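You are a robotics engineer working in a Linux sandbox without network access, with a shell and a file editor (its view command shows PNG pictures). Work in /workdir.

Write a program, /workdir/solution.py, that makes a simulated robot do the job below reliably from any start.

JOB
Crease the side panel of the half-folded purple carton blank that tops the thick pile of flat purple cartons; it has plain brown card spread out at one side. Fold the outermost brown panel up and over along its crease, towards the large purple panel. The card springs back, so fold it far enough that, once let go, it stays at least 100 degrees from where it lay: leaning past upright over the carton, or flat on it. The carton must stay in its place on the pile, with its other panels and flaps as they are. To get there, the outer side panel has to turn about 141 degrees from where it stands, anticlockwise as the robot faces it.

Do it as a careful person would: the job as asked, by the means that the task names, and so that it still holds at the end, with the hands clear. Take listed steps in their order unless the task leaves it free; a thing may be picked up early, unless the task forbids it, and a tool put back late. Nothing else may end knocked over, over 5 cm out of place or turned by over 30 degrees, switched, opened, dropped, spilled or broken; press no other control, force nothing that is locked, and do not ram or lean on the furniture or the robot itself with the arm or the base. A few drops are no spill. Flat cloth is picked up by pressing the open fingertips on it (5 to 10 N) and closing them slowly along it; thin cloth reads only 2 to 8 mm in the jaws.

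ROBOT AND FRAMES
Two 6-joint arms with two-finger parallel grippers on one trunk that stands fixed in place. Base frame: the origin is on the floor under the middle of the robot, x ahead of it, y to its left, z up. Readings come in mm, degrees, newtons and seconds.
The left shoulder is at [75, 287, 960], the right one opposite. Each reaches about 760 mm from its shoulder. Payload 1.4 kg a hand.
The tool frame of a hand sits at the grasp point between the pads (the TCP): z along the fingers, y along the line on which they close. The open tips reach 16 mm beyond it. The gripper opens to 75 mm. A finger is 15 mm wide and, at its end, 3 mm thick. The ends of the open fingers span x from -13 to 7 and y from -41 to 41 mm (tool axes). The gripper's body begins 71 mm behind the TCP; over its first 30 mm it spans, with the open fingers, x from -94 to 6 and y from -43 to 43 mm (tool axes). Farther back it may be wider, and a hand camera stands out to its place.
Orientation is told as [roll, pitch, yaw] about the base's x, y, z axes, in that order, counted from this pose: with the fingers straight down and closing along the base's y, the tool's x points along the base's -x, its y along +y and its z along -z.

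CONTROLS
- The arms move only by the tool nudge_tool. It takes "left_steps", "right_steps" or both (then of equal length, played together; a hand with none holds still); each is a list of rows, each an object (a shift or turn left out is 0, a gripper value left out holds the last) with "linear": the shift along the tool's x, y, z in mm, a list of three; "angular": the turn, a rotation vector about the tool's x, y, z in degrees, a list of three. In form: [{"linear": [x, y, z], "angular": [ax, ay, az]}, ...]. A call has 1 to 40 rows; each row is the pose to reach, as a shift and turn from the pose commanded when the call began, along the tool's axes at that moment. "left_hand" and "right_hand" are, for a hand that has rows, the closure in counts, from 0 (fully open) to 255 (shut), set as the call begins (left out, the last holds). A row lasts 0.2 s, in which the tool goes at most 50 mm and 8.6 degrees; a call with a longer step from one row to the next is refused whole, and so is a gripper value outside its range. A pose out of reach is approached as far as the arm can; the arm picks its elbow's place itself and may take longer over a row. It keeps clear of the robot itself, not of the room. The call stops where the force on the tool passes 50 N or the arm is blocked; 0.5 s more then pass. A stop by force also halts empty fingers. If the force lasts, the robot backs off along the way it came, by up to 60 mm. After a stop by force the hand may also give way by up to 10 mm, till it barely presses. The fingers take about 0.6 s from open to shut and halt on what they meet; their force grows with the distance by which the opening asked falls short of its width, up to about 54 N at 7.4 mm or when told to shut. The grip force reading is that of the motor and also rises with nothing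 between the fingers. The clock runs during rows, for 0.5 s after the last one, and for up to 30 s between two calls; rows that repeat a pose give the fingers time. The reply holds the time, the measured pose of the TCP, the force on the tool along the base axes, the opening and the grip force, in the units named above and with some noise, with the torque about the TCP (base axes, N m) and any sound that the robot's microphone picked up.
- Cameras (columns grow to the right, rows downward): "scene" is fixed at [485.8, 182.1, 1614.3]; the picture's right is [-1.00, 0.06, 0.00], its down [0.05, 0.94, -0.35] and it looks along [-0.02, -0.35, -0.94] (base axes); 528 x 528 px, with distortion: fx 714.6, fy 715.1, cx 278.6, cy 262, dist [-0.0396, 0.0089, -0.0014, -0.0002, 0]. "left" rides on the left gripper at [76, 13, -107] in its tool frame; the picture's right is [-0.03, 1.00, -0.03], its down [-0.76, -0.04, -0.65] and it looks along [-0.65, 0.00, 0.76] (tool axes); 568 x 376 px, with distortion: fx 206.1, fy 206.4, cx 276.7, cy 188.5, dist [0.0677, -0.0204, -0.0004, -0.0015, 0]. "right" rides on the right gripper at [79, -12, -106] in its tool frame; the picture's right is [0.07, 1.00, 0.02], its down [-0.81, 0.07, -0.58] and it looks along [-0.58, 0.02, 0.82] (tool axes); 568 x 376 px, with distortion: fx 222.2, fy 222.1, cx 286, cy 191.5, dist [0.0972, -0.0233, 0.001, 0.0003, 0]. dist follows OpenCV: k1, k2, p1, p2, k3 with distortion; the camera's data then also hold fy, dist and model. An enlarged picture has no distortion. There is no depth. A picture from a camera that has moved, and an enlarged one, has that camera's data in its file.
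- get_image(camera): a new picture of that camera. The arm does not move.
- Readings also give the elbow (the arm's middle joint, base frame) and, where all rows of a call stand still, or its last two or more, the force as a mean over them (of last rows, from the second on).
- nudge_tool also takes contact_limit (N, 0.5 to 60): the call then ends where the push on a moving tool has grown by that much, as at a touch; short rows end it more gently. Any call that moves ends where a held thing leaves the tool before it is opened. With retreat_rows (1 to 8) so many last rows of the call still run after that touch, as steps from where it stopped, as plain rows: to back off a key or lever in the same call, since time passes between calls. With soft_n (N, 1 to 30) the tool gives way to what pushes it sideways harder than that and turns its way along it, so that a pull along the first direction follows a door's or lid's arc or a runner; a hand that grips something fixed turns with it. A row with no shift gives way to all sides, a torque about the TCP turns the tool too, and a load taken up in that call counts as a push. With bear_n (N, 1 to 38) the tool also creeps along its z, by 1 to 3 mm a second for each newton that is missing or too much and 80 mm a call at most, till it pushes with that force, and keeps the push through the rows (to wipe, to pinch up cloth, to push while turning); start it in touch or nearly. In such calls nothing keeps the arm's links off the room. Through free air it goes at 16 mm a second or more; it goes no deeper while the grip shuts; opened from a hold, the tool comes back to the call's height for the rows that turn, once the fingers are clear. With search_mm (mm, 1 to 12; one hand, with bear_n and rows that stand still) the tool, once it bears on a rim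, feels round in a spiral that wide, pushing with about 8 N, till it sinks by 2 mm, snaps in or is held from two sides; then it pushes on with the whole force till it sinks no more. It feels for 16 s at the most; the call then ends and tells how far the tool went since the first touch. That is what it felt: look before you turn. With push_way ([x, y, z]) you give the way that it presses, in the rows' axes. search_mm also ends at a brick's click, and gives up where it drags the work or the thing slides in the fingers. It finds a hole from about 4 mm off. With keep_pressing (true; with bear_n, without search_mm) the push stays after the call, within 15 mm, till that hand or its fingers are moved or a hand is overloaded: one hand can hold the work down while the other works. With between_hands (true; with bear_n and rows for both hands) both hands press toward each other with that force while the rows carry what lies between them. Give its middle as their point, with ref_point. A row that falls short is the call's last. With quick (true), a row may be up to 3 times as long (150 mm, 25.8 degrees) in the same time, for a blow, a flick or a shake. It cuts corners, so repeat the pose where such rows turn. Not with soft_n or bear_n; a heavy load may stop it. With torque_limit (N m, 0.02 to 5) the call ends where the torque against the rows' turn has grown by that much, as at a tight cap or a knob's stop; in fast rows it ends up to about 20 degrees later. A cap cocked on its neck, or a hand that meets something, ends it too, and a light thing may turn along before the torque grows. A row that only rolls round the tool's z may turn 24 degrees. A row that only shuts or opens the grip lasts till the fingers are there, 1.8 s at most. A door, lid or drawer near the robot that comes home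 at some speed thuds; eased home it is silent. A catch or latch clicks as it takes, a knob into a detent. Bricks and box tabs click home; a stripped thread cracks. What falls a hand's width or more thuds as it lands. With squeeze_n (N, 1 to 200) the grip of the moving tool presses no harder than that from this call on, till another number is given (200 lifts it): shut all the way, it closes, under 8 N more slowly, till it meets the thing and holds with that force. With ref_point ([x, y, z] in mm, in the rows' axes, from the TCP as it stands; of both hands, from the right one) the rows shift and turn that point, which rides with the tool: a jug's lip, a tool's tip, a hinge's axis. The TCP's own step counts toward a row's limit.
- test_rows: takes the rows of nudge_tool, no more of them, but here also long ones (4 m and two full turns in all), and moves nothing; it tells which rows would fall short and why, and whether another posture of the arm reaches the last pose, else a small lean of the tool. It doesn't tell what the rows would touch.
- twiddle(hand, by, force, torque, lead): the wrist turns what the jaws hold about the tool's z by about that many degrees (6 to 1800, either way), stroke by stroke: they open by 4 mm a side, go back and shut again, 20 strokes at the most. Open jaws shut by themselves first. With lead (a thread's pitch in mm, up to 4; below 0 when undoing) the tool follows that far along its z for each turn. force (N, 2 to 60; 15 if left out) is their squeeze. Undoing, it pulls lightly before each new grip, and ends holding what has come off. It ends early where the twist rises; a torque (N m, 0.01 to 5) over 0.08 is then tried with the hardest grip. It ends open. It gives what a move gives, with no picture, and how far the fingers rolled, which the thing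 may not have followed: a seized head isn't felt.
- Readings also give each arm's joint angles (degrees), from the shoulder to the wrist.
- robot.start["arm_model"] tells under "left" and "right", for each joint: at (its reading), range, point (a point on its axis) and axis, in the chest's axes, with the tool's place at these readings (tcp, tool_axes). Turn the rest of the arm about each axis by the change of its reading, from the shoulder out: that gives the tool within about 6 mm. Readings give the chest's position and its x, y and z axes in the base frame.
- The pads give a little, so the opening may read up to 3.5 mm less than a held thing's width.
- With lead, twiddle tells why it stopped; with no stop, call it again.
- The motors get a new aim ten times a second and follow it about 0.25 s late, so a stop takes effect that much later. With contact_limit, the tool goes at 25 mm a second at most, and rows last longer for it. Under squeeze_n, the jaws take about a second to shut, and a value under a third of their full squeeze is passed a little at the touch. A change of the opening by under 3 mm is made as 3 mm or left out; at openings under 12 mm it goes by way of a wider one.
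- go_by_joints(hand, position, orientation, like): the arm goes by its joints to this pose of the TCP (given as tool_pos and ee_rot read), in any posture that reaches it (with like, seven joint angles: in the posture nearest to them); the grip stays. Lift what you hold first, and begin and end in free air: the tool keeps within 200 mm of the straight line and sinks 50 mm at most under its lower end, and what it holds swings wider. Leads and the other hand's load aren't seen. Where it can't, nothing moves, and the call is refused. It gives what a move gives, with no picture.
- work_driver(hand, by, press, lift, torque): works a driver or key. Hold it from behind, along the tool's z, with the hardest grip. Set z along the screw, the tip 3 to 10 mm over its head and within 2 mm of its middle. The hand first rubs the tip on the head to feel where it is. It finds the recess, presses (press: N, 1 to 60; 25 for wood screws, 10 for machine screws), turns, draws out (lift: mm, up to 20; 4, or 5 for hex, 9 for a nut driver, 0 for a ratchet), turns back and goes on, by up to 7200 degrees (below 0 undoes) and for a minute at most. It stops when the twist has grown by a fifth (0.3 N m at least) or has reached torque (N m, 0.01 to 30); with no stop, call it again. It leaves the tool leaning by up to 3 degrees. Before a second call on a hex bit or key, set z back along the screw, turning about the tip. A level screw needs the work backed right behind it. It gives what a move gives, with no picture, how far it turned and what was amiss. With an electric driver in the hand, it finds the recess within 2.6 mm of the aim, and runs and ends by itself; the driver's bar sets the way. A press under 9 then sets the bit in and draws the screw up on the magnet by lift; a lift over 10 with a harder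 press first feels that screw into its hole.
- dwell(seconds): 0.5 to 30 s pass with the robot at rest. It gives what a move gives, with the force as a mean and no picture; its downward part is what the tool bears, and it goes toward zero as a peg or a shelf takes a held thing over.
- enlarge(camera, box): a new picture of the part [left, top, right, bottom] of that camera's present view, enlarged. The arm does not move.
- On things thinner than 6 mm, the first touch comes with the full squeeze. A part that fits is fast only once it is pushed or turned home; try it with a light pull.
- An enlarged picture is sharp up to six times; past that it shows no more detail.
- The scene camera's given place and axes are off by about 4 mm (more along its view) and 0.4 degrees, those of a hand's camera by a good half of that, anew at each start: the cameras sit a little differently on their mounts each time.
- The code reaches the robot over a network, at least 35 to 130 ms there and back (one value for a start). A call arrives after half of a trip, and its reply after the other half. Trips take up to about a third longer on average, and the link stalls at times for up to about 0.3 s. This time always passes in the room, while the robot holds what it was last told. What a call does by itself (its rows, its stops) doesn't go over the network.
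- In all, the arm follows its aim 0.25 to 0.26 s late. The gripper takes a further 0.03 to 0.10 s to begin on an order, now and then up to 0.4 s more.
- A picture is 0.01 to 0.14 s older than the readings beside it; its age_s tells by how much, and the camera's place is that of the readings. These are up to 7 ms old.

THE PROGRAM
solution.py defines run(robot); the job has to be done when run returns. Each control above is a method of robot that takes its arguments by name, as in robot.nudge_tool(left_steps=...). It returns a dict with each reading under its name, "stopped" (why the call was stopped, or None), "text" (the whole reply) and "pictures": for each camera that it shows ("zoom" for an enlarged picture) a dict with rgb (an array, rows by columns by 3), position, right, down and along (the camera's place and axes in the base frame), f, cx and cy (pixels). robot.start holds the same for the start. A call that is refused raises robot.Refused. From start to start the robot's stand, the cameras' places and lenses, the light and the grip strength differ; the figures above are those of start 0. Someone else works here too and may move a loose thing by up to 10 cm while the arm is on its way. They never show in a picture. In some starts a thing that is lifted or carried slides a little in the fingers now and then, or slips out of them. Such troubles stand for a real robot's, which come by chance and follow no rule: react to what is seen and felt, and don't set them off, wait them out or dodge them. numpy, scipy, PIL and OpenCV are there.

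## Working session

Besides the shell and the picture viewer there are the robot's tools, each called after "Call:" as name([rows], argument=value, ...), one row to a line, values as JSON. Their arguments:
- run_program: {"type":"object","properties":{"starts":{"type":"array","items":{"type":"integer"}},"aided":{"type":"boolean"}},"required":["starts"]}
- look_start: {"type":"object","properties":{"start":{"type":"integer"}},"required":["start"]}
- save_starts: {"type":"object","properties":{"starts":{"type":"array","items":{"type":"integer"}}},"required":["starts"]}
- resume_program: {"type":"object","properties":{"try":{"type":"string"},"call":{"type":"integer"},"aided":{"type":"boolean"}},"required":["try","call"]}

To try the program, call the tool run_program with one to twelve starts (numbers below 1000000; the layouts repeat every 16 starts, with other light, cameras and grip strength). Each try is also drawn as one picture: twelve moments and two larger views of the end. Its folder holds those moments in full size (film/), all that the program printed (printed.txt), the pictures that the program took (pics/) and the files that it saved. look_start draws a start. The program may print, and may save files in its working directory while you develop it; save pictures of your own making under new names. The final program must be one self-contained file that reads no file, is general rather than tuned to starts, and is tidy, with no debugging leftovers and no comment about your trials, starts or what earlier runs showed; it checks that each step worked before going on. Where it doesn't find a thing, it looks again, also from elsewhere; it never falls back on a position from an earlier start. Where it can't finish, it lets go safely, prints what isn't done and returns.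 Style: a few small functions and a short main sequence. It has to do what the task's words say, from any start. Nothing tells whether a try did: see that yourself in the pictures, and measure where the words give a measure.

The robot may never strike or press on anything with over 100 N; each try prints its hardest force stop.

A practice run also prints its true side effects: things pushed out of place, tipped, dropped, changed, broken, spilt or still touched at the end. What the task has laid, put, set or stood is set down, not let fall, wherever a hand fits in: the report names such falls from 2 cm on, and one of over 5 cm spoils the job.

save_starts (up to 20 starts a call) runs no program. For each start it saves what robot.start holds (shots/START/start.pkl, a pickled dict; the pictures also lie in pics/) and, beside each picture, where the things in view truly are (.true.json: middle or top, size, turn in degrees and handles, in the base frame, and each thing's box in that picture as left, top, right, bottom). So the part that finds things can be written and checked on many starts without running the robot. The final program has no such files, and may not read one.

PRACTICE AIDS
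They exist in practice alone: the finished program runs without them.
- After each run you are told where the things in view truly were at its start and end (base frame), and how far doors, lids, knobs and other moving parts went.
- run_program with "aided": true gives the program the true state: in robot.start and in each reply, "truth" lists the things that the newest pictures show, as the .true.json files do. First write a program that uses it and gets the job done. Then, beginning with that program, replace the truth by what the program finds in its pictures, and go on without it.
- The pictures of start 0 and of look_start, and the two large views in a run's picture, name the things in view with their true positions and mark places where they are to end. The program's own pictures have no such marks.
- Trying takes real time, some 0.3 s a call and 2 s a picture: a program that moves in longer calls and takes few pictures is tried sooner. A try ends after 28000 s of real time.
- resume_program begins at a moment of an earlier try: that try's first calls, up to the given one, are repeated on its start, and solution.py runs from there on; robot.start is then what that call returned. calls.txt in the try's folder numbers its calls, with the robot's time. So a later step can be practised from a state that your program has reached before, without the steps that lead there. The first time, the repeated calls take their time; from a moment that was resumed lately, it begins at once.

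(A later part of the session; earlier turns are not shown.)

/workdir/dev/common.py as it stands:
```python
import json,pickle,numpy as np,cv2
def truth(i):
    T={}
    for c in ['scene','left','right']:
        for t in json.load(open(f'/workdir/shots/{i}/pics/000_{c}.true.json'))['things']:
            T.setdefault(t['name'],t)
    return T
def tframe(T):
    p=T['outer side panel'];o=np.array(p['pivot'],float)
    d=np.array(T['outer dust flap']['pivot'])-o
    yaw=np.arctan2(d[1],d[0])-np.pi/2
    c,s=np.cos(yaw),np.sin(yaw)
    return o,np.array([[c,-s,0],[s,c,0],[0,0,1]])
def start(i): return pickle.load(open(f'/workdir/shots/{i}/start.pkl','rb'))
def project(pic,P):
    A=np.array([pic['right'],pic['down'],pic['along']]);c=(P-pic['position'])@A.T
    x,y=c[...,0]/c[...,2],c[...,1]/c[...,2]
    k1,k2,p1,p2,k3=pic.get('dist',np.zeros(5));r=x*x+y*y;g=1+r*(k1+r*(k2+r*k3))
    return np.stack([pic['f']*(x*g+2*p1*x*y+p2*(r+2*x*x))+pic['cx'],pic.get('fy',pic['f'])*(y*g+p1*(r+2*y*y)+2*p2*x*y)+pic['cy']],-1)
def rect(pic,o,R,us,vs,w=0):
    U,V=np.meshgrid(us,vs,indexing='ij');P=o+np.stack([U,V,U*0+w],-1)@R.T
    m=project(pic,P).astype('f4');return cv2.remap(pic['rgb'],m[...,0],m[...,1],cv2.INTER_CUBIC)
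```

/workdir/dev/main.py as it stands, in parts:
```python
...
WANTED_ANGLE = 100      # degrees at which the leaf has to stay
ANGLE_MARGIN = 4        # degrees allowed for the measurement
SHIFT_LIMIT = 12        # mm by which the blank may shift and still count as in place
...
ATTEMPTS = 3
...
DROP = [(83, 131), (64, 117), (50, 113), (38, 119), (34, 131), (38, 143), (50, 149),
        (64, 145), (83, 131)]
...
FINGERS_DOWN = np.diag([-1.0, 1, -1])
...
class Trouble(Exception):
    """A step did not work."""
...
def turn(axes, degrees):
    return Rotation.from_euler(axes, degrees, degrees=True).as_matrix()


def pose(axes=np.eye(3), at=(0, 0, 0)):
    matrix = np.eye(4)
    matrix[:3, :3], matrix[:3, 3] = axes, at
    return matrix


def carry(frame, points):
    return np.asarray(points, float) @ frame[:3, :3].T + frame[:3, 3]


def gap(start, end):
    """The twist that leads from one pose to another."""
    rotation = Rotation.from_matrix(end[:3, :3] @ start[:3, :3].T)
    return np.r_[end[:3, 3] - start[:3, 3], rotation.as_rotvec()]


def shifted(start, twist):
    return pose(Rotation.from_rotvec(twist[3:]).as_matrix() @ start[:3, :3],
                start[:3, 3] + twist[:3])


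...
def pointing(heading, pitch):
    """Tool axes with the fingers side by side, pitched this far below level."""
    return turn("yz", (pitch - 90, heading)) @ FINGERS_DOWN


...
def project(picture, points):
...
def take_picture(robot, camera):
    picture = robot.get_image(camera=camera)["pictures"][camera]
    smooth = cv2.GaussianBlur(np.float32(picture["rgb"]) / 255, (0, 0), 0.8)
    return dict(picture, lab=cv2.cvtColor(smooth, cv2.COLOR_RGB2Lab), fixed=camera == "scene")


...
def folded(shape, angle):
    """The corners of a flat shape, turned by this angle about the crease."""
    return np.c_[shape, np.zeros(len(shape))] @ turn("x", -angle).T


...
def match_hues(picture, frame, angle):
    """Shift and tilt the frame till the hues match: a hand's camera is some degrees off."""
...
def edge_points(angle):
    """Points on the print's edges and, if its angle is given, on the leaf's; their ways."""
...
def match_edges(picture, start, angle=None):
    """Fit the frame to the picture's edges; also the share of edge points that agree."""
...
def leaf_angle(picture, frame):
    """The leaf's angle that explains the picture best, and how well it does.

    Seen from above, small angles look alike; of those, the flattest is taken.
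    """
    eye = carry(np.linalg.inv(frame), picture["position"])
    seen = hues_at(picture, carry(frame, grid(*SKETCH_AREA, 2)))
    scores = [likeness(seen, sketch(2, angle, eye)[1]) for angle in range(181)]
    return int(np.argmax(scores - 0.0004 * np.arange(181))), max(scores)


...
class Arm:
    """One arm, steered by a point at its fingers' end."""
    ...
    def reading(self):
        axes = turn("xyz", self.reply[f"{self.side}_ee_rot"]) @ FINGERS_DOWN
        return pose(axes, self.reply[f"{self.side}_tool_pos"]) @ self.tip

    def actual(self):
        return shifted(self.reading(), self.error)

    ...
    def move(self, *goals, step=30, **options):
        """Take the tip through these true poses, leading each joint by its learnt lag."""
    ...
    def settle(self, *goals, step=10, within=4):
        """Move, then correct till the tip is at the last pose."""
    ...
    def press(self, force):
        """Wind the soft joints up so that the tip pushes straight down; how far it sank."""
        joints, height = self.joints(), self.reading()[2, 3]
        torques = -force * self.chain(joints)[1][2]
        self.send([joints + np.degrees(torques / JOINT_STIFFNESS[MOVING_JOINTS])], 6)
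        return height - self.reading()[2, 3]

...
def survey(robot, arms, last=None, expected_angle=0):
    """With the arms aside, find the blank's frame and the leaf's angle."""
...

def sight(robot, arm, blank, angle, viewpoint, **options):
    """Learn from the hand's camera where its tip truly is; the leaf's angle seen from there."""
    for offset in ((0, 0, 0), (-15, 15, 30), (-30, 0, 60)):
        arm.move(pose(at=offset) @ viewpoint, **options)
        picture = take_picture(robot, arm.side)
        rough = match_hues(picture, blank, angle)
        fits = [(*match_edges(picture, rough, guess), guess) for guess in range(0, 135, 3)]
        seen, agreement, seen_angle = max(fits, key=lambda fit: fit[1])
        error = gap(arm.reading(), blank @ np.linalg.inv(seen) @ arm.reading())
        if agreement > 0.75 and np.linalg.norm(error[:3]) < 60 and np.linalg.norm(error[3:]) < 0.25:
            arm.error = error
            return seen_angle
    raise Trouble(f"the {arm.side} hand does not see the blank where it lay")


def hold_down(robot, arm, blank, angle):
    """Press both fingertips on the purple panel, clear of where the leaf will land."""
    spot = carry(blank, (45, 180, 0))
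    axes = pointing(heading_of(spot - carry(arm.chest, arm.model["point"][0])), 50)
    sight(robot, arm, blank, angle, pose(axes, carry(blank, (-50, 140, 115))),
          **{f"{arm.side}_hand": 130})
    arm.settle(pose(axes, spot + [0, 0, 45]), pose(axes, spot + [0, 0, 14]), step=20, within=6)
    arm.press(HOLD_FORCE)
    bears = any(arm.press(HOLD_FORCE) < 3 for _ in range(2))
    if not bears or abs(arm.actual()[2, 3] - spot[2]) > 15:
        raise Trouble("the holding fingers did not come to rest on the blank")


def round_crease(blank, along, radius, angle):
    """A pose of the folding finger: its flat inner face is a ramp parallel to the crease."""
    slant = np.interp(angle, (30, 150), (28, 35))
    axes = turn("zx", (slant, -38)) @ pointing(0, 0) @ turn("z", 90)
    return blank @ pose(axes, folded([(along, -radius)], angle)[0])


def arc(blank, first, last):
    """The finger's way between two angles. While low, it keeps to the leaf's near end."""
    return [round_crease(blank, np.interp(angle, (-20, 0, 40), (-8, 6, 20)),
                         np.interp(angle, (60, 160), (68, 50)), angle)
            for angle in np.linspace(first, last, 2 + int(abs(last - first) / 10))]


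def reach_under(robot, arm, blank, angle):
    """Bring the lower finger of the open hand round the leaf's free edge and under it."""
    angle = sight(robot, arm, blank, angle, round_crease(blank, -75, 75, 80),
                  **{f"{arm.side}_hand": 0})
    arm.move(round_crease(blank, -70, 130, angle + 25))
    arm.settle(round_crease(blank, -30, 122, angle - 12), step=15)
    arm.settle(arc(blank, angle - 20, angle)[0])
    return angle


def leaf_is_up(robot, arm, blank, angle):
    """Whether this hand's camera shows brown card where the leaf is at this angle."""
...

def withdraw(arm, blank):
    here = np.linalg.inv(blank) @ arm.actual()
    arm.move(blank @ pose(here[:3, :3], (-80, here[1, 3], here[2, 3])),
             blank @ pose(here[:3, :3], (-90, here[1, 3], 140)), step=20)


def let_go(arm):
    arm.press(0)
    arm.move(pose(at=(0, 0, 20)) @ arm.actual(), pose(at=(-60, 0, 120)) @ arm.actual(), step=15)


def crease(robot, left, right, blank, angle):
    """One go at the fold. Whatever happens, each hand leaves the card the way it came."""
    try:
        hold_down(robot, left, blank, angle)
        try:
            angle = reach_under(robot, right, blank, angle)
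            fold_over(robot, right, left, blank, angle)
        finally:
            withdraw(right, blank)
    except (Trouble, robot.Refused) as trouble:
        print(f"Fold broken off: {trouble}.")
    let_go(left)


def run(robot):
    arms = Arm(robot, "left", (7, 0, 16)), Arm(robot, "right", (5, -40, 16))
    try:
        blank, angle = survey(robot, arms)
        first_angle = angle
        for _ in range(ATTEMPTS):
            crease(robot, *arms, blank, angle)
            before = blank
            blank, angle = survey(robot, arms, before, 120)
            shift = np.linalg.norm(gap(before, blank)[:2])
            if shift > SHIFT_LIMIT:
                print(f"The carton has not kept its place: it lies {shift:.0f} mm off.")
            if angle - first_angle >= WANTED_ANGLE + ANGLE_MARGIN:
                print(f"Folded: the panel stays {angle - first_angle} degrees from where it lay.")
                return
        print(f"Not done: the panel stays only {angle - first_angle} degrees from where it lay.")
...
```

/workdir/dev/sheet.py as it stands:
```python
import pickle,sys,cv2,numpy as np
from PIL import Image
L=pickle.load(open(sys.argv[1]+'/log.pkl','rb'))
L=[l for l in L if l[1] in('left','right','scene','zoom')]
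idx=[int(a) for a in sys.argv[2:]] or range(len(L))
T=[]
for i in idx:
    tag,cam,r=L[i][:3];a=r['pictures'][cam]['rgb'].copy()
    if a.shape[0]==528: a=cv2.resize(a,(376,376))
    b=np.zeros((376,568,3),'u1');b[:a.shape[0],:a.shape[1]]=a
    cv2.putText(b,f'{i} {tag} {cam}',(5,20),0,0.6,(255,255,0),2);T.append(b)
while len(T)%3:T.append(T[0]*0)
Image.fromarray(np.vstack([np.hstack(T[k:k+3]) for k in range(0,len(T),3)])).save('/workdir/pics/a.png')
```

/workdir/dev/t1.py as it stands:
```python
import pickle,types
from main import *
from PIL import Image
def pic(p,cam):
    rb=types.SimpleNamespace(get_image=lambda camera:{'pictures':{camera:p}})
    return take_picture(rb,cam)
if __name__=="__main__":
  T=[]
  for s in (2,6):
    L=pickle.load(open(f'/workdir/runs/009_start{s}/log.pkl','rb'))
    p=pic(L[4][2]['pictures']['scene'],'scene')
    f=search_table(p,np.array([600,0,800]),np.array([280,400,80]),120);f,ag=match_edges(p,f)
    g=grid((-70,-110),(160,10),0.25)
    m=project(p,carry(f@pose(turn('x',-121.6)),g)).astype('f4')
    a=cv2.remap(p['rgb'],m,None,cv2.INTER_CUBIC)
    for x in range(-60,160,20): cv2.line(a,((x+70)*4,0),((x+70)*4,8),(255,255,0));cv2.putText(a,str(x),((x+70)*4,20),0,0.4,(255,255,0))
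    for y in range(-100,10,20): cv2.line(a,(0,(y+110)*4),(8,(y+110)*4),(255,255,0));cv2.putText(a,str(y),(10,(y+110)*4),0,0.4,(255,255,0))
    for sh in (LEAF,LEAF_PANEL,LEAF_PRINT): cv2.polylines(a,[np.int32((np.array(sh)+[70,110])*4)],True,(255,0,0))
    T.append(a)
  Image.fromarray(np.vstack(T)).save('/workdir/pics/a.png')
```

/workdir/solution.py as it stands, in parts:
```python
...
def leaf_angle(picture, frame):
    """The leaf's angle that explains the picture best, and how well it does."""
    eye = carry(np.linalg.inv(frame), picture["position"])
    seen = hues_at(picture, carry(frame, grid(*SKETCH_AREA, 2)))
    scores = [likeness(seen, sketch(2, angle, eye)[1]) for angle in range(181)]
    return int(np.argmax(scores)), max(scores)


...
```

```bash
cd /workdir && python3 - <<'E'
s=open('dev/main.py').read()
i=s.index("def withdraw(")
s=s[:i]+'''def withdraw(arm, blank):
    """Draw the finger out along the crease, and rise once it is clear of the leaf."""
    here = np.linalg.inv(blank) @ arm.actual()
    x, y, z = here[:3, 3]
    arm.move(*(blank @ pose(here[:3, :3], (min(x, -85), y, height)) for height in (z, max(z, 140))),
             step=20)


def let_go(arm):
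    arm.press(0)
    arm.move(pose(at=(0, 0, 20)) @ arm.actual(), pose(at=(-60, 0, 120)) @ arm.actual(), step=15)


def crease(robot, holder, folder, blank, angle):
    """One go at the fold. Whether or not it works, both hands leave the card gently."""
    try:
        hold_down(robot, holder, blank, angle)
        try:
            angle = reach_under(robot, folder, blank, angle)
            fold_over(robot, folder, holder, blank, angle)
        finally:
            withdraw(folder, blank)
    except (Trouble, robot.Refused) as trouble:
        print(f"Fold broken off: {trouble}.")
    let_go(holder)


def run(robot):
    arms = Arm(robot, "left", (7, 0, 16)), Arm(robot, "right", (5, -40, 16))
    try:
        blank, angle = survey(robot, arms)
        for _ in range(ATTEMPTS):
            crease(robot, *arms, blank, angle)
            before = blank
            blank, angle = survey(robot, arms, before, 120)
            shift = np.linalg.norm(gap(before, blank)[:2])
            if shift > SHIFT_LIMIT:
                print(f"The carton seems to have shifted by {shift:.0f} mm.")
            if angle >= WANTED_ANGLE + ANGLE_MARGIN:
                print(f"Folded: the panel stays at {angle} degrees.")
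                return
        print(f"Not done: the panel stays at only {angle} degrees.")
    except (Trouble, robot.Refused) as trouble:
        print(f"The fold is not done, or not confirmed: {trouble}.")
'''
open('dev/main.py','w').write(s)
E
cat > dev/extra.py <<'E'

_fo = fold_over; _N = [60, 125]
def fold_over(robot, arm, holder, blank, angle):
    if not _N: return _fo(robot, arm, holder, blank, angle)
    print("negative check", leaf_is_up(robot, holder, blank, 70))
    arm.move(*arc(blank, angle - 20, _N.pop(0)), step=10)
    raise Trouble("injected")
E
cat dev/main.py dev/debug.py dev/extra.py > solution.py
```

```text
(no output)
```

Call:
run_program(starts=[25,51])

```text
start 25: the program ran to its end; ended at 146 s after 59 calls; force stops 0; side effects: none; picture: runs/012_start25/film.png
truly, at the start (base frame, mm): outer side panel middle [613.0, -40.0, 804.0], turned to -0.5 degrees (shut 0.0, open 180.0); tuck flap middle [462.0, 219.0, 805.0], turned to -0.0 degrees (shut 0.0, open 90.0); lid panel middle [522.0, 219.0, 805.0], turned to 0.4 degrees (shut 0.0, open -90.0); outer dust flap middle [541.0, -40.0, 804.0], turned to -0.0 degrees (shut 0.0, open 90.0); carton blank middle [614.0, 124.0, 805.0], turned -90.0 degrees; glue tab middle [614.0, 95.0, 805.0], turned to -0.0 degrees (shut 0.0, open 90.0); glued carton middle [584.0, 172.0, 803.0], turned -90.0 degrees; front panel middle [615.0, 218.0, 806.0], turned to 180.0 degrees (shut 180.0, open 0.0); glued carton middle [585.0, 178.0, 801.0], turned -91.0 degrees; glued carton middle [588.0, 174.0, 798.0], turned -90.0 degrees; glued carton middle [589.0, 183.0, 796.0], turned -91.0 degrees; glued carton middle [593.0, 176.0, 794.0], turned -89.0 degrees; glued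 carton middle [590.0, 186.0, 791.0], turned -91.0 degrees; glued carton middle [594.0, 190.0, 787.0], turned -91.0 degrees; glued carton middle [598.0, 178.0, 789.0], turned -89.0 degrees; glued carton middle [598.0, 192.0, 780.0], turned -92.0 degrees
truly, at the end (base frame, mm): outer side panel middle [618.0, -10.0, 849.0], turned to 67.9 degrees (shut 0.0, open 180.0); tuck flap middle [464.0, 219.0, 805.0], turned to 0.1 degrees (shut 0.0, open 90.0); tuck flap middle [627.0, -445.0, 868.0], turned to 0.0 degrees (shut 0.0, open 90.0); tuck flap middle [628.0, -443.0, 867.0], turned to 0.0 degrees (shut 0.0, open 90.0); lid panel middle [524.0, 220.0, 805.0], turned to 0.1 degrees (shut 0.0, open -90.0); lid panel middle [686.0, -435.0, 868.0], turned to 0.5 degrees (shut 0.0, open -90.0); lid panel middle [687.0, -433.0, 867.0], turned to 0.2 degrees (shut 0.0, open -90.0); rag middle [637.0, -298.0, 767.0], its own corners [[586.0, -281.0, 767.0], [609.0, -358.0, 767.0], [696.0, -317.0, 767.0], [669.0, -256.0, 767.0]], 100% lying open; front panel middle [616.0, 220.0, 805.0], turned to 180.0 degrees (shut 180.0, open 0.0); rag middle [676.0, -309.0, 770.0], its own corners [[625.0, -268.0, 768.0], [613.0, -358.0, 767.0], [765.0, -343.0, 767.0], [737.0, -244.0, 785.0]], 100% lying open; glue tub middle [653.0, -157.0, 802.0], turned -97.0 degrees; glued carton middle [586.0, 179.0, 801.0], turned -91.0 degrees; glued carton middle [587.0, 173.0, 803.0], turned -89.0 degrees; glued carton middle [589.0, 184.0, 796.0], turned -91.0 degrees; glued carton middle [588.0, 175.0, 798.0], turned -89.0 degrees; glued carton middle [590.0, 187.0, 791.0], turned -91.0 degrees
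truly, parts that move: outer side panel turns from 0 (shut) to 180 (open) degrees: -0.5 at the start, -3 to 70.3 on the way, 67.9 at the end; tuck flap turns from 0 (shut) to 90 (open) degrees: -0 at the start, -0 to 0.1 on the way, 0.1 at the end; lid panel turns from 0 (shut) to -90 (open) degrees: 0.4 at the start, 0 to 0.4 on the way, 0.1 at the end; outer dust flap turns from 0 (shut) to 90 (open) degrees: -0 at the start, -0.1 to -0 on the way, 0 at the end; glue tab turns from 0 (shut) to 90 (open) degrees: -0 at the start, -0.2 to -0 on the way, -0.2 at the end; front panel turns from 180 (shut) to 0 (open) degrees: 180 at the start, 180 to 180 on the way, 180 at the end; tuck flap turns from 0 (shut) to 90 (open) degrees: -0 at the start, -0 to 0.1 on the way, 0.1 at the end; lid panel turns from 0 (shut) to -90 (open) degrees: 0.4 at the start, 0.4 to 0.4 on the way, 0.4 at the end
up 0.43
negative check False
Fold broken off: injected.
Fold broken off: the right hand does not see the blank where it lay.
Fold broken off: the right hand does not see the blank where it lay.
Not done: the panel stays at only 0 degrees.

start 51: the program ran to its end; ended at 146 s after 58 calls; force stops 0; side effects: none; picture: runs/012_start51/film.png
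truly, at the start (base frame, mm): outer side panel middle [603.0, -71.0, 789.0], turned to -0.5 degrees (shut 0.0, open 180.0); tuck flap middle [488.0, 206.0, 790.0], turned to -0.0 degrees (shut 0.0, open 90.0); outer dust flap middle [532.0, -62.0, 789.0], turned to -0.0 degrees (shut 0.0, open 90.0); lid panel middle [547.0, 198.0, 790.0], turned to 0.4 degrees (shut 0.0, open -90.0); glue tub middle [596.0, -219.0, 786.0], turned -58.0 degrees; glue tab middle [622.0, 62.0, 790.0], turned to -0.0 degrees (shut 0.0, open 90.0); carton blank middle [626.0, 92.0, 790.0], turned -98.0 degrees; glued carton middle [603.0, 143.0, 788.0], turned -98.0 degrees; glued carton middle [604.0, 148.0, 786.0], turned -98.0 degrees; front panel middle [639.0, 185.0, 790.0], turned to 180.0 degrees (shut 180.0, open 0.0); glued carton middle [606.0, 144.0, 783.0], turned -97.0 degrees; glued carton middle [608.0, 153.0, 781.0], turned -99.0 degrees; glued carton middle [611.0, 146.0, 778.0], turned -97.0 degrees; glued carton middle [609.0, 156.0, 776.0], turned -98.0 degrees; glued carton middle [602.0, 164.0, 755.0], turned -126.0 degrees; glued carton middle [603.0, 174.0, 752.0], turned -130.0 degrees
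truly, at the end (base frame, mm): outer side panel middle [611.0, -45.0, 833.0], turned to 65.3 degrees (shut 0.0, open 180.0); tuck flap middle [514.0, -515.0, 851.0], turned to 0.0 degrees (shut 0.0, open 90.0); tuck flap middle [514.0, -517.0, 852.0], turned to 0.0 degrees (shut 0.0, open 90.0); tuck flap middle [490.0, 204.0, 790.0], turned to 0.1 degrees (shut 0.0, open 90.0); lid panel middle [571.0, -494.0, 851.0], turned to 0.2 degrees (shut 0.0, open -90.0); lid panel middle [570.0, -496.0, 853.0], turned to 0.5 degrees (shut 0.0, open -90.0); lid panel middle [549.0, 197.0, 790.0], turned to 0.1 degrees (shut 0.0, open -90.0); rag middle [592.0, -326.0, 752.0], its own corners [[543.0, -303.0, 752.0], [556.0, -382.0, 752.0], [647.0, -352.0, 752.0], [628.0, -287.0, 752.0]], 100% lying open; glue tub middle [596.0, -219.0, 786.0], turned -58.0 degrees; front panel middle [658.0, -466.0, 853.0], turned to 180.0 degrees (shut 180.0, open 90.0); front panel middle [658.0, -464.0, 851.0], turned to 180.0 degrees (shut 180.0, open 90.0); rag middle [628.0, -341.0, 755.0], its own corners [[585.0, -293.0, 753.0], [559.0, -379.0, 753.0], [711.0, -389.0, 752.0], [700.0, -286.0, 766.0]], 100% lying open; outer dust flap middle [539.0, -36.0, 833.0], turned to -0.1 degrees (shut 0.0, open 90.0); glued carton middle [641.0, -517.0, 847.0], turned -71.0 degrees; glued carton middle [642.0, -514.0, 842.0], turned -71.0 degrees; glued carton middle [645.0, -518.0, 849.0], turned -71.0 degrees
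truly, parts that move: outer side panel turns from 0 (shut) to 180 (open) degrees: -0.5 at the start, -0.9 to 67.7 on the way, 65.3 at the end; tuck flap turns from 0 (shut) to 90 (open) degrees: -0 at the start, -0 to 0.1 on the way, 0.1 at the end; outer dust flap turns from 0 (shut) to 90 (open) degrees: -0 at the start, -0.1 to -0 on the way, -0.1 at the end; lid panel turns from 0 (shut) to -90 (open) degrees: 0.4 at the start, 0.1 to 0.4 on the way, 0.1 at the end; glue tab turns from 0 (shut) to 90 (open) degrees: -0 at the start, -0.2 to -0 on the way, -0.2 at the end; front panel turns from 180 (shut) to 0 (open) degrees: 180 at the start, 180 to 180 on the way, 180 at the end; outer bottom flap turns from 0 (shut) to 90 (open) degrees: -0 at the start, -0 to -0 on the way, -0 at the end; tuck flap turns from 0 (shut) to 90 (open) degrees: 0 at the start, 0 to 0 on the way, 0 at the end
up 0.48
negative check False
Fold broken off: injected.
Fold broken off: the right hand does not see the blank where it lay.
Fold broken off: the right hand does not see the blank where it lay.
Not done: the panel stays at only 0 degrees.
```

```bash
cd /workdir && for s in 25 51; do grep -E "fits|sight|survey|leaf_angle" runs/012_start$s/out.txt | head -16; done; python3 dev/sheet.py runs/012_start51 0 4 5 6 7 8
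```

```text
survey agree 1.00 [569.8  11.  800. ]
leaf_angle 0 0.93 (0.3s)
fits [(0.99, 0), (0.9, 3), (0.83, 6), (0.8, 51)]
sight left angle 0 error [ 3.4  8.5 -4.7] [ 1.3 -0.  -2.4] (2.6s)
fits [(0.97, 0), (0.88, 3), (0.81, 6), (0.73, 9)]
sight right angle 0 error [-10.8   6.1  13.9] [-0.  -2.6 -1. ] (2.8s)
survey agree 1.00 [572.8  11.8 799.5]
leaf_angle 0 0.93 (0.3s)
fits [(0.99, 66), (0.98, 69), (0.97, 72), (0.92, 75)]
sight left angle 66 error [ 2.5  7.3 -4.8] [ 1.6 -0.  -2.5] (2.6s)
fits [(0.79, 96), (0.73, 120), (0.72, 99), (0.62, 60)]
fits [(0.66, 63), (0.55, 60), (0.53, 69), (0.5, 57)]
fits [(0.65, 66), (0.65, 63), (0.64, 60), (0.61, 75)]
survey agree 1.00 [573.4  11.8 799.4]
leaf_angle 0 0.93 (0.3s)
fits [(1.0, 69), (1.0, 66), (0.96, 72), (0.94, 63)]
survey agree 1.00 [565.5 -21.2 785.5]
leaf_angle 0 0.81 (0.3s)
fits [(1.0, 0), (0.89, 3), (0.82, 6), (0.79, 9)]
sight left angle 0 error [-2.7 -1.3  4.1] [-0.4 -2.2  0.6] (2.5s)
fits [(0.89, 0), (0.73, 3), (0.69, 18), (0.6, 6)]
sight right angle 0 error [  6.  -10.5 -20.6] [-4.4  1.8  1.2] (2.7s)
survey agree 1.00 [567.7 -21.6 784.7]
leaf_angle 0 0.79 (0.3s)
fits [(1.0, 69), (0.99, 66), (0.97, 63), (0.94, 72)]
sight left angle 69 error [-1.5 -1.8  1.7] [-0.4 -2.5  0.7] (2.4s)
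fits [(0.57, 51), (0.57, 48), (0.56, 54), (0.55, 45)]
fits [(0.58, 63), (0.56, 60), (0.5, 45), (0.49, 57)]
fits [(0.43, 90), (0.42, 39), (0.41, 87), (0.41, 81)]
survey agree 0.99 [569.7 -22.5 783.9]
leaf_angle 0 0.79 (0.3s)
fits [(0.99, 69), (0.99, 66), (0.98, 63), (0.91, 72)]
```

View /workdir/pics/a.png

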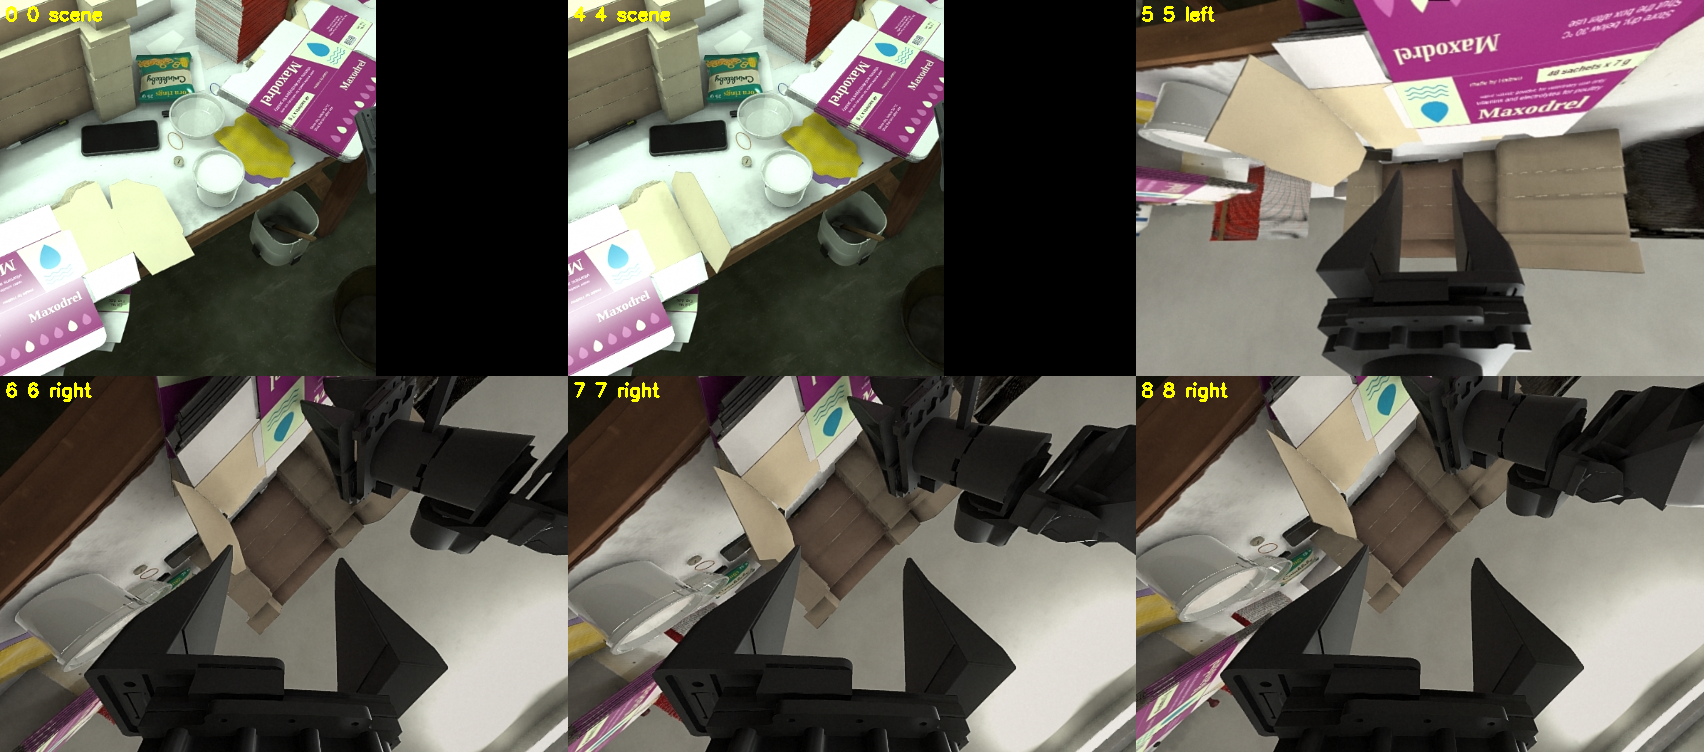

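```bash
cd /workdir/dev && cat > t5.py <<'E'
from t1 import *
import main
from common import truth,tframe,start
import glob,time,sys
from multiprocessing import Pool
np.set_printoptions(suppress=True,precision=1,linewidth=220)
cases=[]
for d in sorted(glob.glob('/workdir/runs/00[789]_*'))+sorted(glob.glob('/workdir/runs/012*')):
    cases.append((d,2,0))
for d in sorted(glob.glob('/workdir/runs/012*')):
    cases+=[(d,k,66) for k in (6,7,8)]
def job(c):
    d,k,ang=c
    s=int(d.split('start')[1]);L=pickle.load(open(d+'/log.pkl','rb'));o,R=tframe(truth(s));B=pose(R,o)
    cam=L[k][1];p=pic(L[k][2]['pictures'][cam],cam)
    rng=np.random.default_rng(1);res=[]
    f0,a0=match_edges(p,match_hues(p,B,ang),ang)
    piv=p['position']+60*p['along']
    for n in range(10):
        ax=rng.normal(size=3);ax*=np.radians(6)/np.linalg.norm(ax);t=rng.normal(size=3);t*=25/np.linalg.norm(t)
        G=shifted(pose(at=piv),np.r_[t,ax])@pose(at=-piv)@f0
        f,a=match_edges(p,match_hues(p,G,ang),ang)
        res.append((a,np.linalg.norm(carry(f,(0,-40,20))-carry(f0,(0,-40,20)))))
    return f'{s} {k} {a0:.2f} | '+' '.join(f'{a:.2f}/{e:.0f}' for a,e in res)
if __name__=='__main__':
    cv2.setNumThreads(0)
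    with Pool(2) as P:
        for r in P.imap(job,cases): print(r)
E
OMP_NUM_THREADS=1 OPENBLAS_NUM_THREADS=1 python3 t5.py
```

```text
0 2 0.92 | 0.92/0 0.92/0 0.92/0 0.92/0 0.92/0 0.92/0 0.92/0 0.92/0 0.92/0 0.92/0
1 2 0.93 | 0.93/0 0.93/0 0.93/0 0.93/0 0.93/0 0.93/0 0.93/0 0.93/0 0.93/0 0.93/0
14 2 1.00 | 1.00/0 1.00/0 1.00/0 1.00/0 1.00/0 1.00/0 1.00/0 1.00/0 1.00/0 1.00/0
3 2 0.90 | 0.91/0 0.90/0 0.91/0 0.91/0 0.91/0 0.91/0 0.91/0 0.90/0 0.91/0 0.91/0
15 2 0.99 | 0.99/0 0.99/0 0.99/0 0.99/0 0.99/0 0.99/0 0.99/0 0.99/0 0.99/0 0.99/0
2 2 0.91 | 0.91/0 0.91/0 0.91/0 0.91/0 0.92/0 0.91/0 0.91/0 0.92/0 0.91/0 0.91/0
6 2 0.91 | 0.91/0 0.91/0 0.91/0 0.91/0 0.91/0 0.91/0 0.91/0 0.91/0 0.91/0 0.91/0
8 2 0.92 | 0.92/0 0.92/0 0.92/0 0.92/0 0.92/0 0.92/0 0.92/0 0.92/0 0.92/0 0.92/0
25 2 0.98 | 0.97/0 0.97/0 0.98/0 0.98/0 0.98/0 0.97/0 0.98/0 0.97/0 0.98/0 0.97/0
51 2 0.90 | 0.90/0 0.89/0 0.89/0 0.89/0 0.89/0 0.89/0 0.89/0 0.89/0 0.89/0 0.89/0
25 6 0.75 | 0.75/0 0.74/0 0.76/0 0.51/8 0.74/0 0.75/0 0.47/22 0.75/0 0.74/0 0.47/23
25 7 0.73 | 0.73/0 0.73/0 0.72/1 0.75/0 0.73/1 0.73/0 0.73/0 0.72/0 0.72/0 0.73/1
25 8 0.91 | 0.91/0 0.91/1 0.91/0 0.90/0 0.91/0 0.91/0 0.90/0 0.91/1 0.91/0 0.90/0
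51 6 0.80 | 0.80/0 0.80/0 0.80/0 0.80/0 0.80/0 0.80/0 0.80/0 0.80/0 0.80/0 0.80/0
51 7 0.77 | 0.77/0 0.77/0 0.77/0 0.78/0 0.77/0 0.77/0 0.77/0 0.76/0 0.77/0 0.77/1
51 8 0.88 | 0.88/0 0.88/0 0.88/0 0.87/0 0.87/0 0.88/0 0.88/0 0.87/0 0.87/0 0.87/0
```

```bash
cd /workdir && python3 - <<'E'
s=open('dev/main.py').read()
def rep(a,b):
    global s
    assert s.count(a)==1,(s.count(a),a)
    s=s.replace(a,b)
rep('''    """The leaf's angle that explains the picture best, and how well it does.

    Seen from above, small angles look alike; of those, the flattest is taken.
    """
''','''    """The leaf's angle that explains a picture from above best, and how well it does."""
''')
rep("return int(np.argmax(scores - 0.0004 * np.arange(181))), max(scores)","return int(np.argmax(scores)), max(scores)")
i=s.index("def sight(");j=s.index("def hold_down(")
s=s[:i]+'''def sight(robot, arm, blank, angles, viewpoint, closure):
    """Learn from the hand's camera where its tip truly is, and which angle the leaf has."""
    for offset in ((0, 0, 0), (-15, 15, 30), (-30, 0, 60)):
        arm.move(pose(at=offset) @ viewpoint, **{f"{arm.side}_hand": closure})
        picture = take_picture(robot, arm.side)
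        rough = match_hues(picture, blank, angles[0])
        fits = [(*match_edges(picture, rough, angle), angle) for angle in angles]
        seen, agreement, angle = max(fits, key=lambda fit: fit[1])
        error = gap(arm.reading(), blank @ np.linalg.inv(seen) @ arm.reading())
        if agreement > 0.75 and np.linalg.norm(error[:3]) < 60 and np.linalg.norm(error[3:]) < 0.25:
            arm.error = error
            return angle
    raise Trouble(f"the {arm.side} hand does not see the blank where it lay")


'''+s[j:]
rep('''def hold_down(robot, arm, blank, angle):
    """Press both fingertips on the purple panel, clear of where the leaf will land."""''','''def hold_down(robot, arm, blank):
    """Press both fingertips on the purple panel, beyond the leaf's reach; the leaf's angle."""''')
rep('''    sight(robot, arm, blank, angle, pose(axes, carry(blank, (-50, 140, 115))),
          **{f"{arm.side}_hand": 130})
''','''    viewpoint = pose(axes, carry(blank, (-50, 140, 115)))
    angle = sight(robot, arm, blank, range(0, 135, 3), viewpoint, closure=130)
''')
rep('''        raise Trouble("the holding fingers did not come to rest on the blank")
''','''        raise Trouble("the holding fingers did not come to rest on the blank")
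    return angle
''')
rep('''    angle = sight(robot, arm, blank, angle, round_crease(blank, -75, 75, 80),
                  **{f"{arm.side}_hand": 0})
''','''    viewpoint = round_crease(blank, -75, 75, 80)
    sight(robot, arm, blank, (angle, angle - 3, angle + 3), viewpoint, closure=0)
''')
rep('''    arm.settle(arc(blank, angle - 20, angle)[0])
    return angle
''','''    arm.settle(arc(blank, angle - 20, angle)[0])
''')
rep("            angle = reach_under(robot, folder, blank, angle)","            reach_under(robot, folder, blank, angle)")
rep("        hold_down(robot, holder, blank, angle)","        angle = hold_down(robot, holder, blank)")
rep("def crease(robot, holder, folder, blank, angle):","def crease(robot, holder, folder, blank):")
rep("crease(robot, *arms, blank, angle)","crease(robot, *arms, blank)")
open('dev/main.py','w').write(s)
E
sed -i 's/_N = \[60, 125\]/_N = [30, 88]/' dev/extra.py
cat dev/main.py dev/debug.py dev/extra.py > solution.py
```

```text
(no output)
```

Call:
run_program(starts=[25,56])

```text
start 25: the program ran to its end; ended at 160 s after 69 calls; force stops 0; side effects: none; picture: runs/013_start25/film.png
truly, at the start (base frame, mm): outer side panel middle [613.0, -40.0, 804.0], turned to -0.5 degrees (shut 0.0, open 180.0); tuck flap middle [462.0, 219.0, 805.0], turned to -0.0 degrees (shut 0.0, open 90.0); lid panel middle [522.0, 219.0, 805.0], turned to 0.4 degrees (shut 0.0, open -90.0); outer dust flap middle [541.0, -40.0, 804.0], turned to -0.0 degrees (shut 0.0, open 90.0); carton blank middle [614.0, 124.0, 805.0], turned -90.0 degrees; glue tab middle [614.0, 95.0, 805.0], turned to -0.0 degrees (shut 0.0, open 90.0); glued carton middle [584.0, 172.0, 803.0], turned -90.0 degrees; front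 panel middle [615.0, 218.0, 806.0], turned to 180.0 degrees (shut 180.0, open 0.0); glued carton middle [585.0, 178.0, 801.0], turned -91.0 degrees; glued carton middle [588.0, 174.0, 798.0], turned -90.0 degrees; glued carton middle [589.0, 183.0, 796.0], turned -91.0 degrees; glued carton middle [593.0, 176.0, 794.0], turned -89.0 degrees; glued carton middle [590.0, 186.0, 791.0], turned -91.0 degrees; glued carton middle [594.0, 190.0, 787.0], turned -91.0 degrees; glued carton middle [598.0, 178.0, 789.0], turned -89.0 degrees; glued carton middle [598.0, 192.0, 780.0], turned -92.0 degrees
truly, at the end (base frame, mm): outer side panel middle [618.0, 33.0, 846.0], turned to 121.4 degrees (shut 0.0, open 180.0); tuck flap middle [462.0, 217.0, 805.0], turned to 0.1 degrees (shut 0.0, open 90.0); tuck flap middle [627.0, -445.0, 868.0], turned to 0.0 degrees (shut 0.0, open 90.0); tuck flap middle [628.0, -443.0, 867.0], turned to 0.0 degrees (shut 0.0, open 90.0); lid panel middle [522.0, 218.0, 805.0], turned to 0.1 degrees (shut 0.0, open -90.0); lid panel middle [686.0, -435.0, 868.0], turned to 0.5 degrees (shut 0.0, open -90.0); lid panel middle [687.0, -433.0, 867.0], turned to 0.2 degrees (shut 0.0, open -90.0); rag middle [637.0, -298.0, 767.0], its own corners [[586.0, -281.0, 767.0], [609.0, -358.0, 767.0], [696.0, -317.0, 767.0], [669.0, -256.0, 767.0]], 100% lying open; front panel middle [615.0, 220.0, 805.0], turned to 180.0 degrees (shut 180.0, open 0.0); rag middle [676.0, -309.0, 770.0], its own corners [[625.0, -268.0, 768.0], [613.0, -358.0, 767.0], [765.0, -343.0, 767.0], [737.0, -244.0, 785.0]], 100% lying open; glued carton middle [585.0, 179.0, 801.0], turned -90.0 degrees; glued carton middle [585.0, 173.0, 803.0], turned -89.0 degrees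; glued carton middle [587.0, 175.0, 798.0], turned -89.0 degrees; glue tub middle [653.0, -157.0, 802.0], turned -97.0 degrees; glued carton middle [592.0, 176.0, 794.0], turned -89.0 degrees; glued carton middle [597.0, 179.0, 789.0], turned -89.0 degrees
truly, parts that move: outer side panel turns from 0 (shut) to 180 (open) degrees: -0.5 at the start, -0.8 to 180.1 on the way, 121.4 at the end; tuck flap turns from 0 (shut) to 90 (open) degrees: -0 at the start, -0 to 0.1 on the way, 0.1 at the end; lid panel turns from 0 (shut) to -90 (open) degrees: 0.4 at the start, 0.1 to 0.4 on the way, 0.1 at the end; outer dust flap turns from 0 (shut) to 90 (open) degrees: -0 at the start, -0 to 0.1 on the way, 0.1 at the end; glue tab turns from 0 (shut) to 90 (open) degrees: -0 at the start, -0.2 to -0 on the way, -0.2 at the end; front panel turns from 180 (shut) to 0 (open) degrees: 180 at the start, 180 to 180 on the way, 180 at the end; tuck flap turns from 0 (shut) to 90 (open) degrees: -0 at the start, -0 to -0 on the way, -0 at the end; lid panel turns from 0 (shut) to -90 (open) degrees: 0.4 at the start, 0.4 to 0.4 on the way, 0.4 at the end
up 0.39
negative check True
Fold broken off: injected.
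up 0.05
negative check True
Fold broken off: injected.
up 0.06
Folded: the panel stays at 120 degrees.

start 56: the program ran to its end; ended at 133 s after 57 calls; force stops 0; side effects: none; picture: runs/013_start56/film.png
truly, at the start (base frame, mm): outer side panel middle [607.0, 1.0, 799.0], turned to -0.5 degrees (shut 0.0, open 180.0); outer dust flap middle [535.0, 2.0, 799.0], turned to -0.0 degrees (shut 0.0, open 90.0); tuck flap middle [463.0, 264.0, 800.0], turned to -0.0 degrees (shut 0.0, open 90.0); lid panel middle [523.0, 262.0, 800.0], turned to 0.4 degrees (shut 0.0, open -90.0); glue tab middle [611.0, 135.0, 800.0], turned to -0.0 degrees (shut 0.0, open 90.0); carton blank middle [612.0, 165.0, 800.0], turned -92.0 degrees; glue tub middle [663.0, -94.0, 797.0], turned -125.0 degrees; glued carton middle [584.0, 213.0, 798.0], turned -92.0 degrees
truly, at the end (base frame, mm): outer side panel middle [608.0, 53.0, 847.0], turned to 94.8 degrees (shut 0.0, open 180.0); tuck flap middle [462.0, 265.0, 800.0], turned to 0.1 degrees (shut 0.0, open 90.0); tuck flap middle [555.0, -431.0, 862.0], turned to 0.0 degrees (shut 0.0, open 90.0); tuck flap middle [556.0, -429.0, 861.0], turned to 0.0 degrees (shut 0.0, open 90.0); lid panel middle [521.0, 263.0, 800.0], turned to 0.1 degrees (shut 0.0, open -90.0); lid panel middle [614.0, -439.0, 863.0], turned to 0.5 degrees (shut 0.0, open -90.0); lid panel middle [615.0, -437.0, 861.0], turned to 0.2 degrees (shut 0.0, open -90.0); front panel middle [614.0, 260.0, 800.0], turned to 180.0 degrees (shut 180.0, open 0.0); glued carton middle [583.0, 215.0, 798.0], turned -91.0 degrees; glued carton middle [584.0, 220.0, 796.0], turned -92.0 degrees; rag middle [623.0, -258.0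, 762.0], its own corners [[573.0, -240.0, 762.0], [592.0, -317.0, 762.0], [681.0, -279.0, 762.0], [656.0, -216.0, 762.0]], 100% lying open; glued carton middle [588.0, 225.0, 791.0], turned -93.0 degrees; glued carton middle [586.0, 216.0, 793.0], turned -91.0 degrees; glued carton middle [589.0, 227.0, 786.0], turned -92.0 degrees; glued carton middle [592.0, 217.0, 788.0], turned -91.0 degrees; glued carton middle [593.0, 231.0, 781.0], turned -93.0 degrees
truly, parts that move: outer side panel turns from 0 (shut) to 180 (open) degrees: -0.5 at the start, -0.8 to 95.9 on the way, 94.8 at the end; outer dust flap turns from 0 (shut) to 90 (open) degrees: -0 at the start, -0.1 to -0 on the way, -0.1 at the end; tuck flap turns from 0 (shut) to 90 (open) degrees: -0 at the start, -0 to 0.1 on the way, 0.1 at the end; lid panel turns from 0 (shut) to -90 (open) degrees: 0.4 at the start, 0.1 to 0.4 on the way, 0.1 at the end; glue tab turns from 0 (shut) to 90 (open) degrees: -0 at the start, -0.2 to -0 on the way, -0.2 at the end; front panel turns from 180 (shut) to 0 (open) degrees: 180 at the start, 180 to 180.1 on the way, 180 at the end; tuck flap turns from 0 (shut) to 90 (open) degrees: 0 at the start, 0 to 0 on the way, 0 at the end; tuck flap turns from 0 (shut) to 90 (open) degrees: -0 at the start, -0 to -0 on the way, -0 at the end
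up 0.45
negative check False
Fold broken off: injected.
up 0.06
negative check True
Fold broken off: injected.
Fold broken off: the right hand does not see the blank where it lay.
Not done: the panel stays at only 92 degrees.
```

```bash
cd /workdir && for s in 25 56; do grep -E "fits|sight|survey|leaf_angle" runs/013_start$s/out.txt | tail -n +7| cut -c1-90; echo; done; python3 - <<'E'
import pickle
print([l[1] for l in pickle.load(open('/workdir/runs/013_start56/log.pkl','rb'))])
E
python3 dev/sheet.py runs/013_start56 10 11 12
```

```text
leaf_angle 35 0.93 (0.3s)
fits [(1.0, 36), (1.0, 33), (0.96, 0), (0.93, -3)]
sight left angle 36 error [ 3.5  8.6 -5. ] [ 1.1 -0.  -2.4] (2.6s)
sight right angle 33 error [-3.7  2.8  5.6] [ 1.3 -3.6  0.2] (1.0s)
survey agree 1.00 [575.2  10.4 799.2]
leaf_angle 94 0.92 (0.3s)
fits [(0.98, 93), (0.97, 96), (0.87, 99), (0.85, 90)]
sight left angle 93 error [ 2.7  8.  -5.3] [ 1.4 -0.2 -2.5] (2.5s)
sight right angle 96 error [-9.2  7.7  3.1] [ 0.4 -4.9 -0.8] (2.0s)
survey agree 1.00 [574.9  11.2 799.3]
leaf_angle 120 0.91 (0.3s)

leaf_angle 39 0.92 (0.3s)
fits [(1.0, 39), (1.0, 3), (1.0, 0), (1.0, -3)]
sight left angle 39 error [-0.9  8.5 -3.4] [ 2.8  2.3 -1.6] (2.7s)
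sight right angle 36 error [  5.1 -11.4 -15.2] [-0.6  1.1 -1.1] (1.0s)
survey agree 1.00 [564.2  48.2 803.2]
leaf_angle 93 0.89 (0.3s)
fits [(1.0, 96), (1.0, 36), (0.99, 93), (0.9, 99)]
sight left angle 96 error [-0.4  8.6 -4. ] [ 2.9  2.  -1.4] (2.9s)
survey agree 1.00 [564.   48.4 803.8]
leaf_angle 92 0.90 (0.3s)

['scene', 'left', 'right', 'left', 'scene', 'left', 'right', 'left', 'scene', 'left', 'right', 'right', 'right', 'scene']
```

View /workdir/pics/a.png

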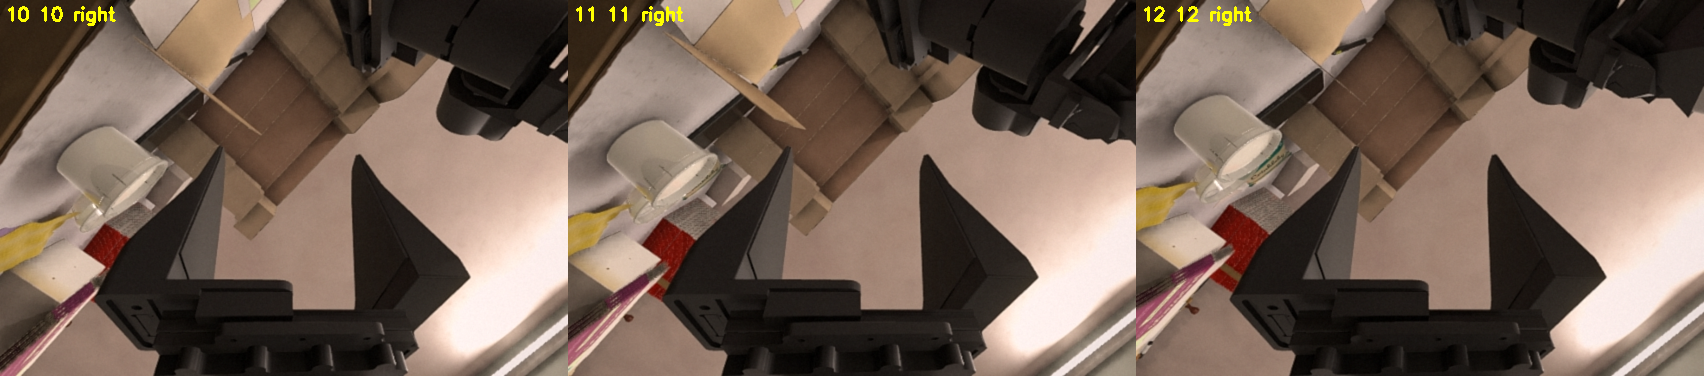

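```bash
cd /workdir/dev && cat > t6.py <<'E'
import types
from main import *
from common import start
np.set_printoptions(suppress=True,precision=0,linewidth=220)
def mount(i,side):
    s=start(i);p=s['pictures'][side]
    T=pose(turn('xyz',s[side+'_ee_rot'])@FINGERS_DOWN,s[side+'_tool_pos'])
    C=pose(np.array([p['right'],p['down'],p['along']]).T,p['position'])
    return np.linalg.inv(T)@C,p
def view(i,side,tipPose):
    M,p=mount(i,side);tip=(7,0,16) if side=='left' else (5,-40,16)
    C=tipPose@pose(at=-np.array(tip))@M
    return dict(p,position=C[:3,3],right=C[:3,0],down=C[:3,1],along=C[:3,2])
def shown(p,P):
    m=project(p,P);h,w=p['rgb'].shape[:2]
    return ((m>4)&(m<[w-4,h-4])).all(-1).mean()
if __name__=='__main__':
  for side in('right','left'):
    R=[]
    for i in range(60):
        M,p=mount(i,side)
        V=round_crease(np.eye(4),-75,75,80) if side=='right' else pose(pointing(-3,50),(-50,140,115))
        v=view(i,side,V);n=len(edge_points(None)[0])
        R.append([i,*M[:3,3],np.degrees(np.arctan2(-M[0,2],M[2,2])),p['f'],p['cy'],*p['rgb'].shape[:2],*v['position'],100*shown(v,edge_points(None)[0]),100*shown(v,edge_points(0)[0][n:]),100*shown(v,folded(DROP,0))])
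    R=np.array(R);print(side);print(R.min(0));print(np.median(R,0));print(R.max(0));print(R[np.argsort(R[:,-3])[:6]])
E
python3 t6.py
```

```text
right
[   0.   74.  -13. -112.   33.  188.  177.  376.  568. -227.    2.   93.    0.  100.    0.]
[  30.   82.   -7. -109.   37.  219.  189.  376.  568. -221.    8.   99.   19.  100.   94.]
[  59.   88.   -1. -106.   43.  257.  199.  376.  568. -215.   15.  106.   48.  100.  100.]
[[  11.   79.  -11. -111.   42.  241.  197.  376.  568. -222.    3.   98.    0.  100.    0.]
 [  31.   83.   -1. -107.   42.  233.  183.  376.  568. -221.   14.  102.    0.  100.    0.]
 [  30.   76.  -11. -106.   40.  236.  189.  376.  568. -216.    3.   98.    0.  100.    0.]
 [  23.   76.   -3. -108.   43.  236.  185.  376.  568. -218.    8.  104.    0.  100.    0.]
 [  56.   82.   -7. -107.   42.  257.  190.  376.  568. -220.    9.   98.    0.  100.    0.]
 [  15.   77.   -8. -106.   39.  239.  187.  376.  568. -217.    5.  100.    2.  100.   33.]]
left
[   0.   75.    1. -111.   33.  186.  177.  376.  568. -193.  148.  158.   68.   74.  100.]
[  30.   81.    8. -108.   36.  214.  189.  376.  568. -186.  155.  162.   72.   99.  100.]
[  59.   87.   14. -104.   42.  243.  199.  376.  568. -179.  161.  165.   75.  100.  100.]
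[[  54.   76.    3. -107.   39.  197.  177.  376.  568. -182.  150.  165.   68.  100.  100.]
 [  31.   80.   10. -110.   40.  240.  188.  376.  568. -186.  157.  164.   68.   89.  100.]
 [  40.   82.    7. -106.   42.  226.  189.  376.  568. -185.  154.  161.   68.   78.  100.]
 [   0.   76.   13. -106.   41.  206.  188.  376.  568. -180.  160.  165.   69.   83.  100.]
 [  17.   78.    7. -107.   38.  218.  179.  376.  568. -183.  154.  164.   69.   77.  100.]
 [  15.   83.   14. -111.   42.  215.  182.  376.  568. -189.  161.  163.   69.  100.  100.]]
```

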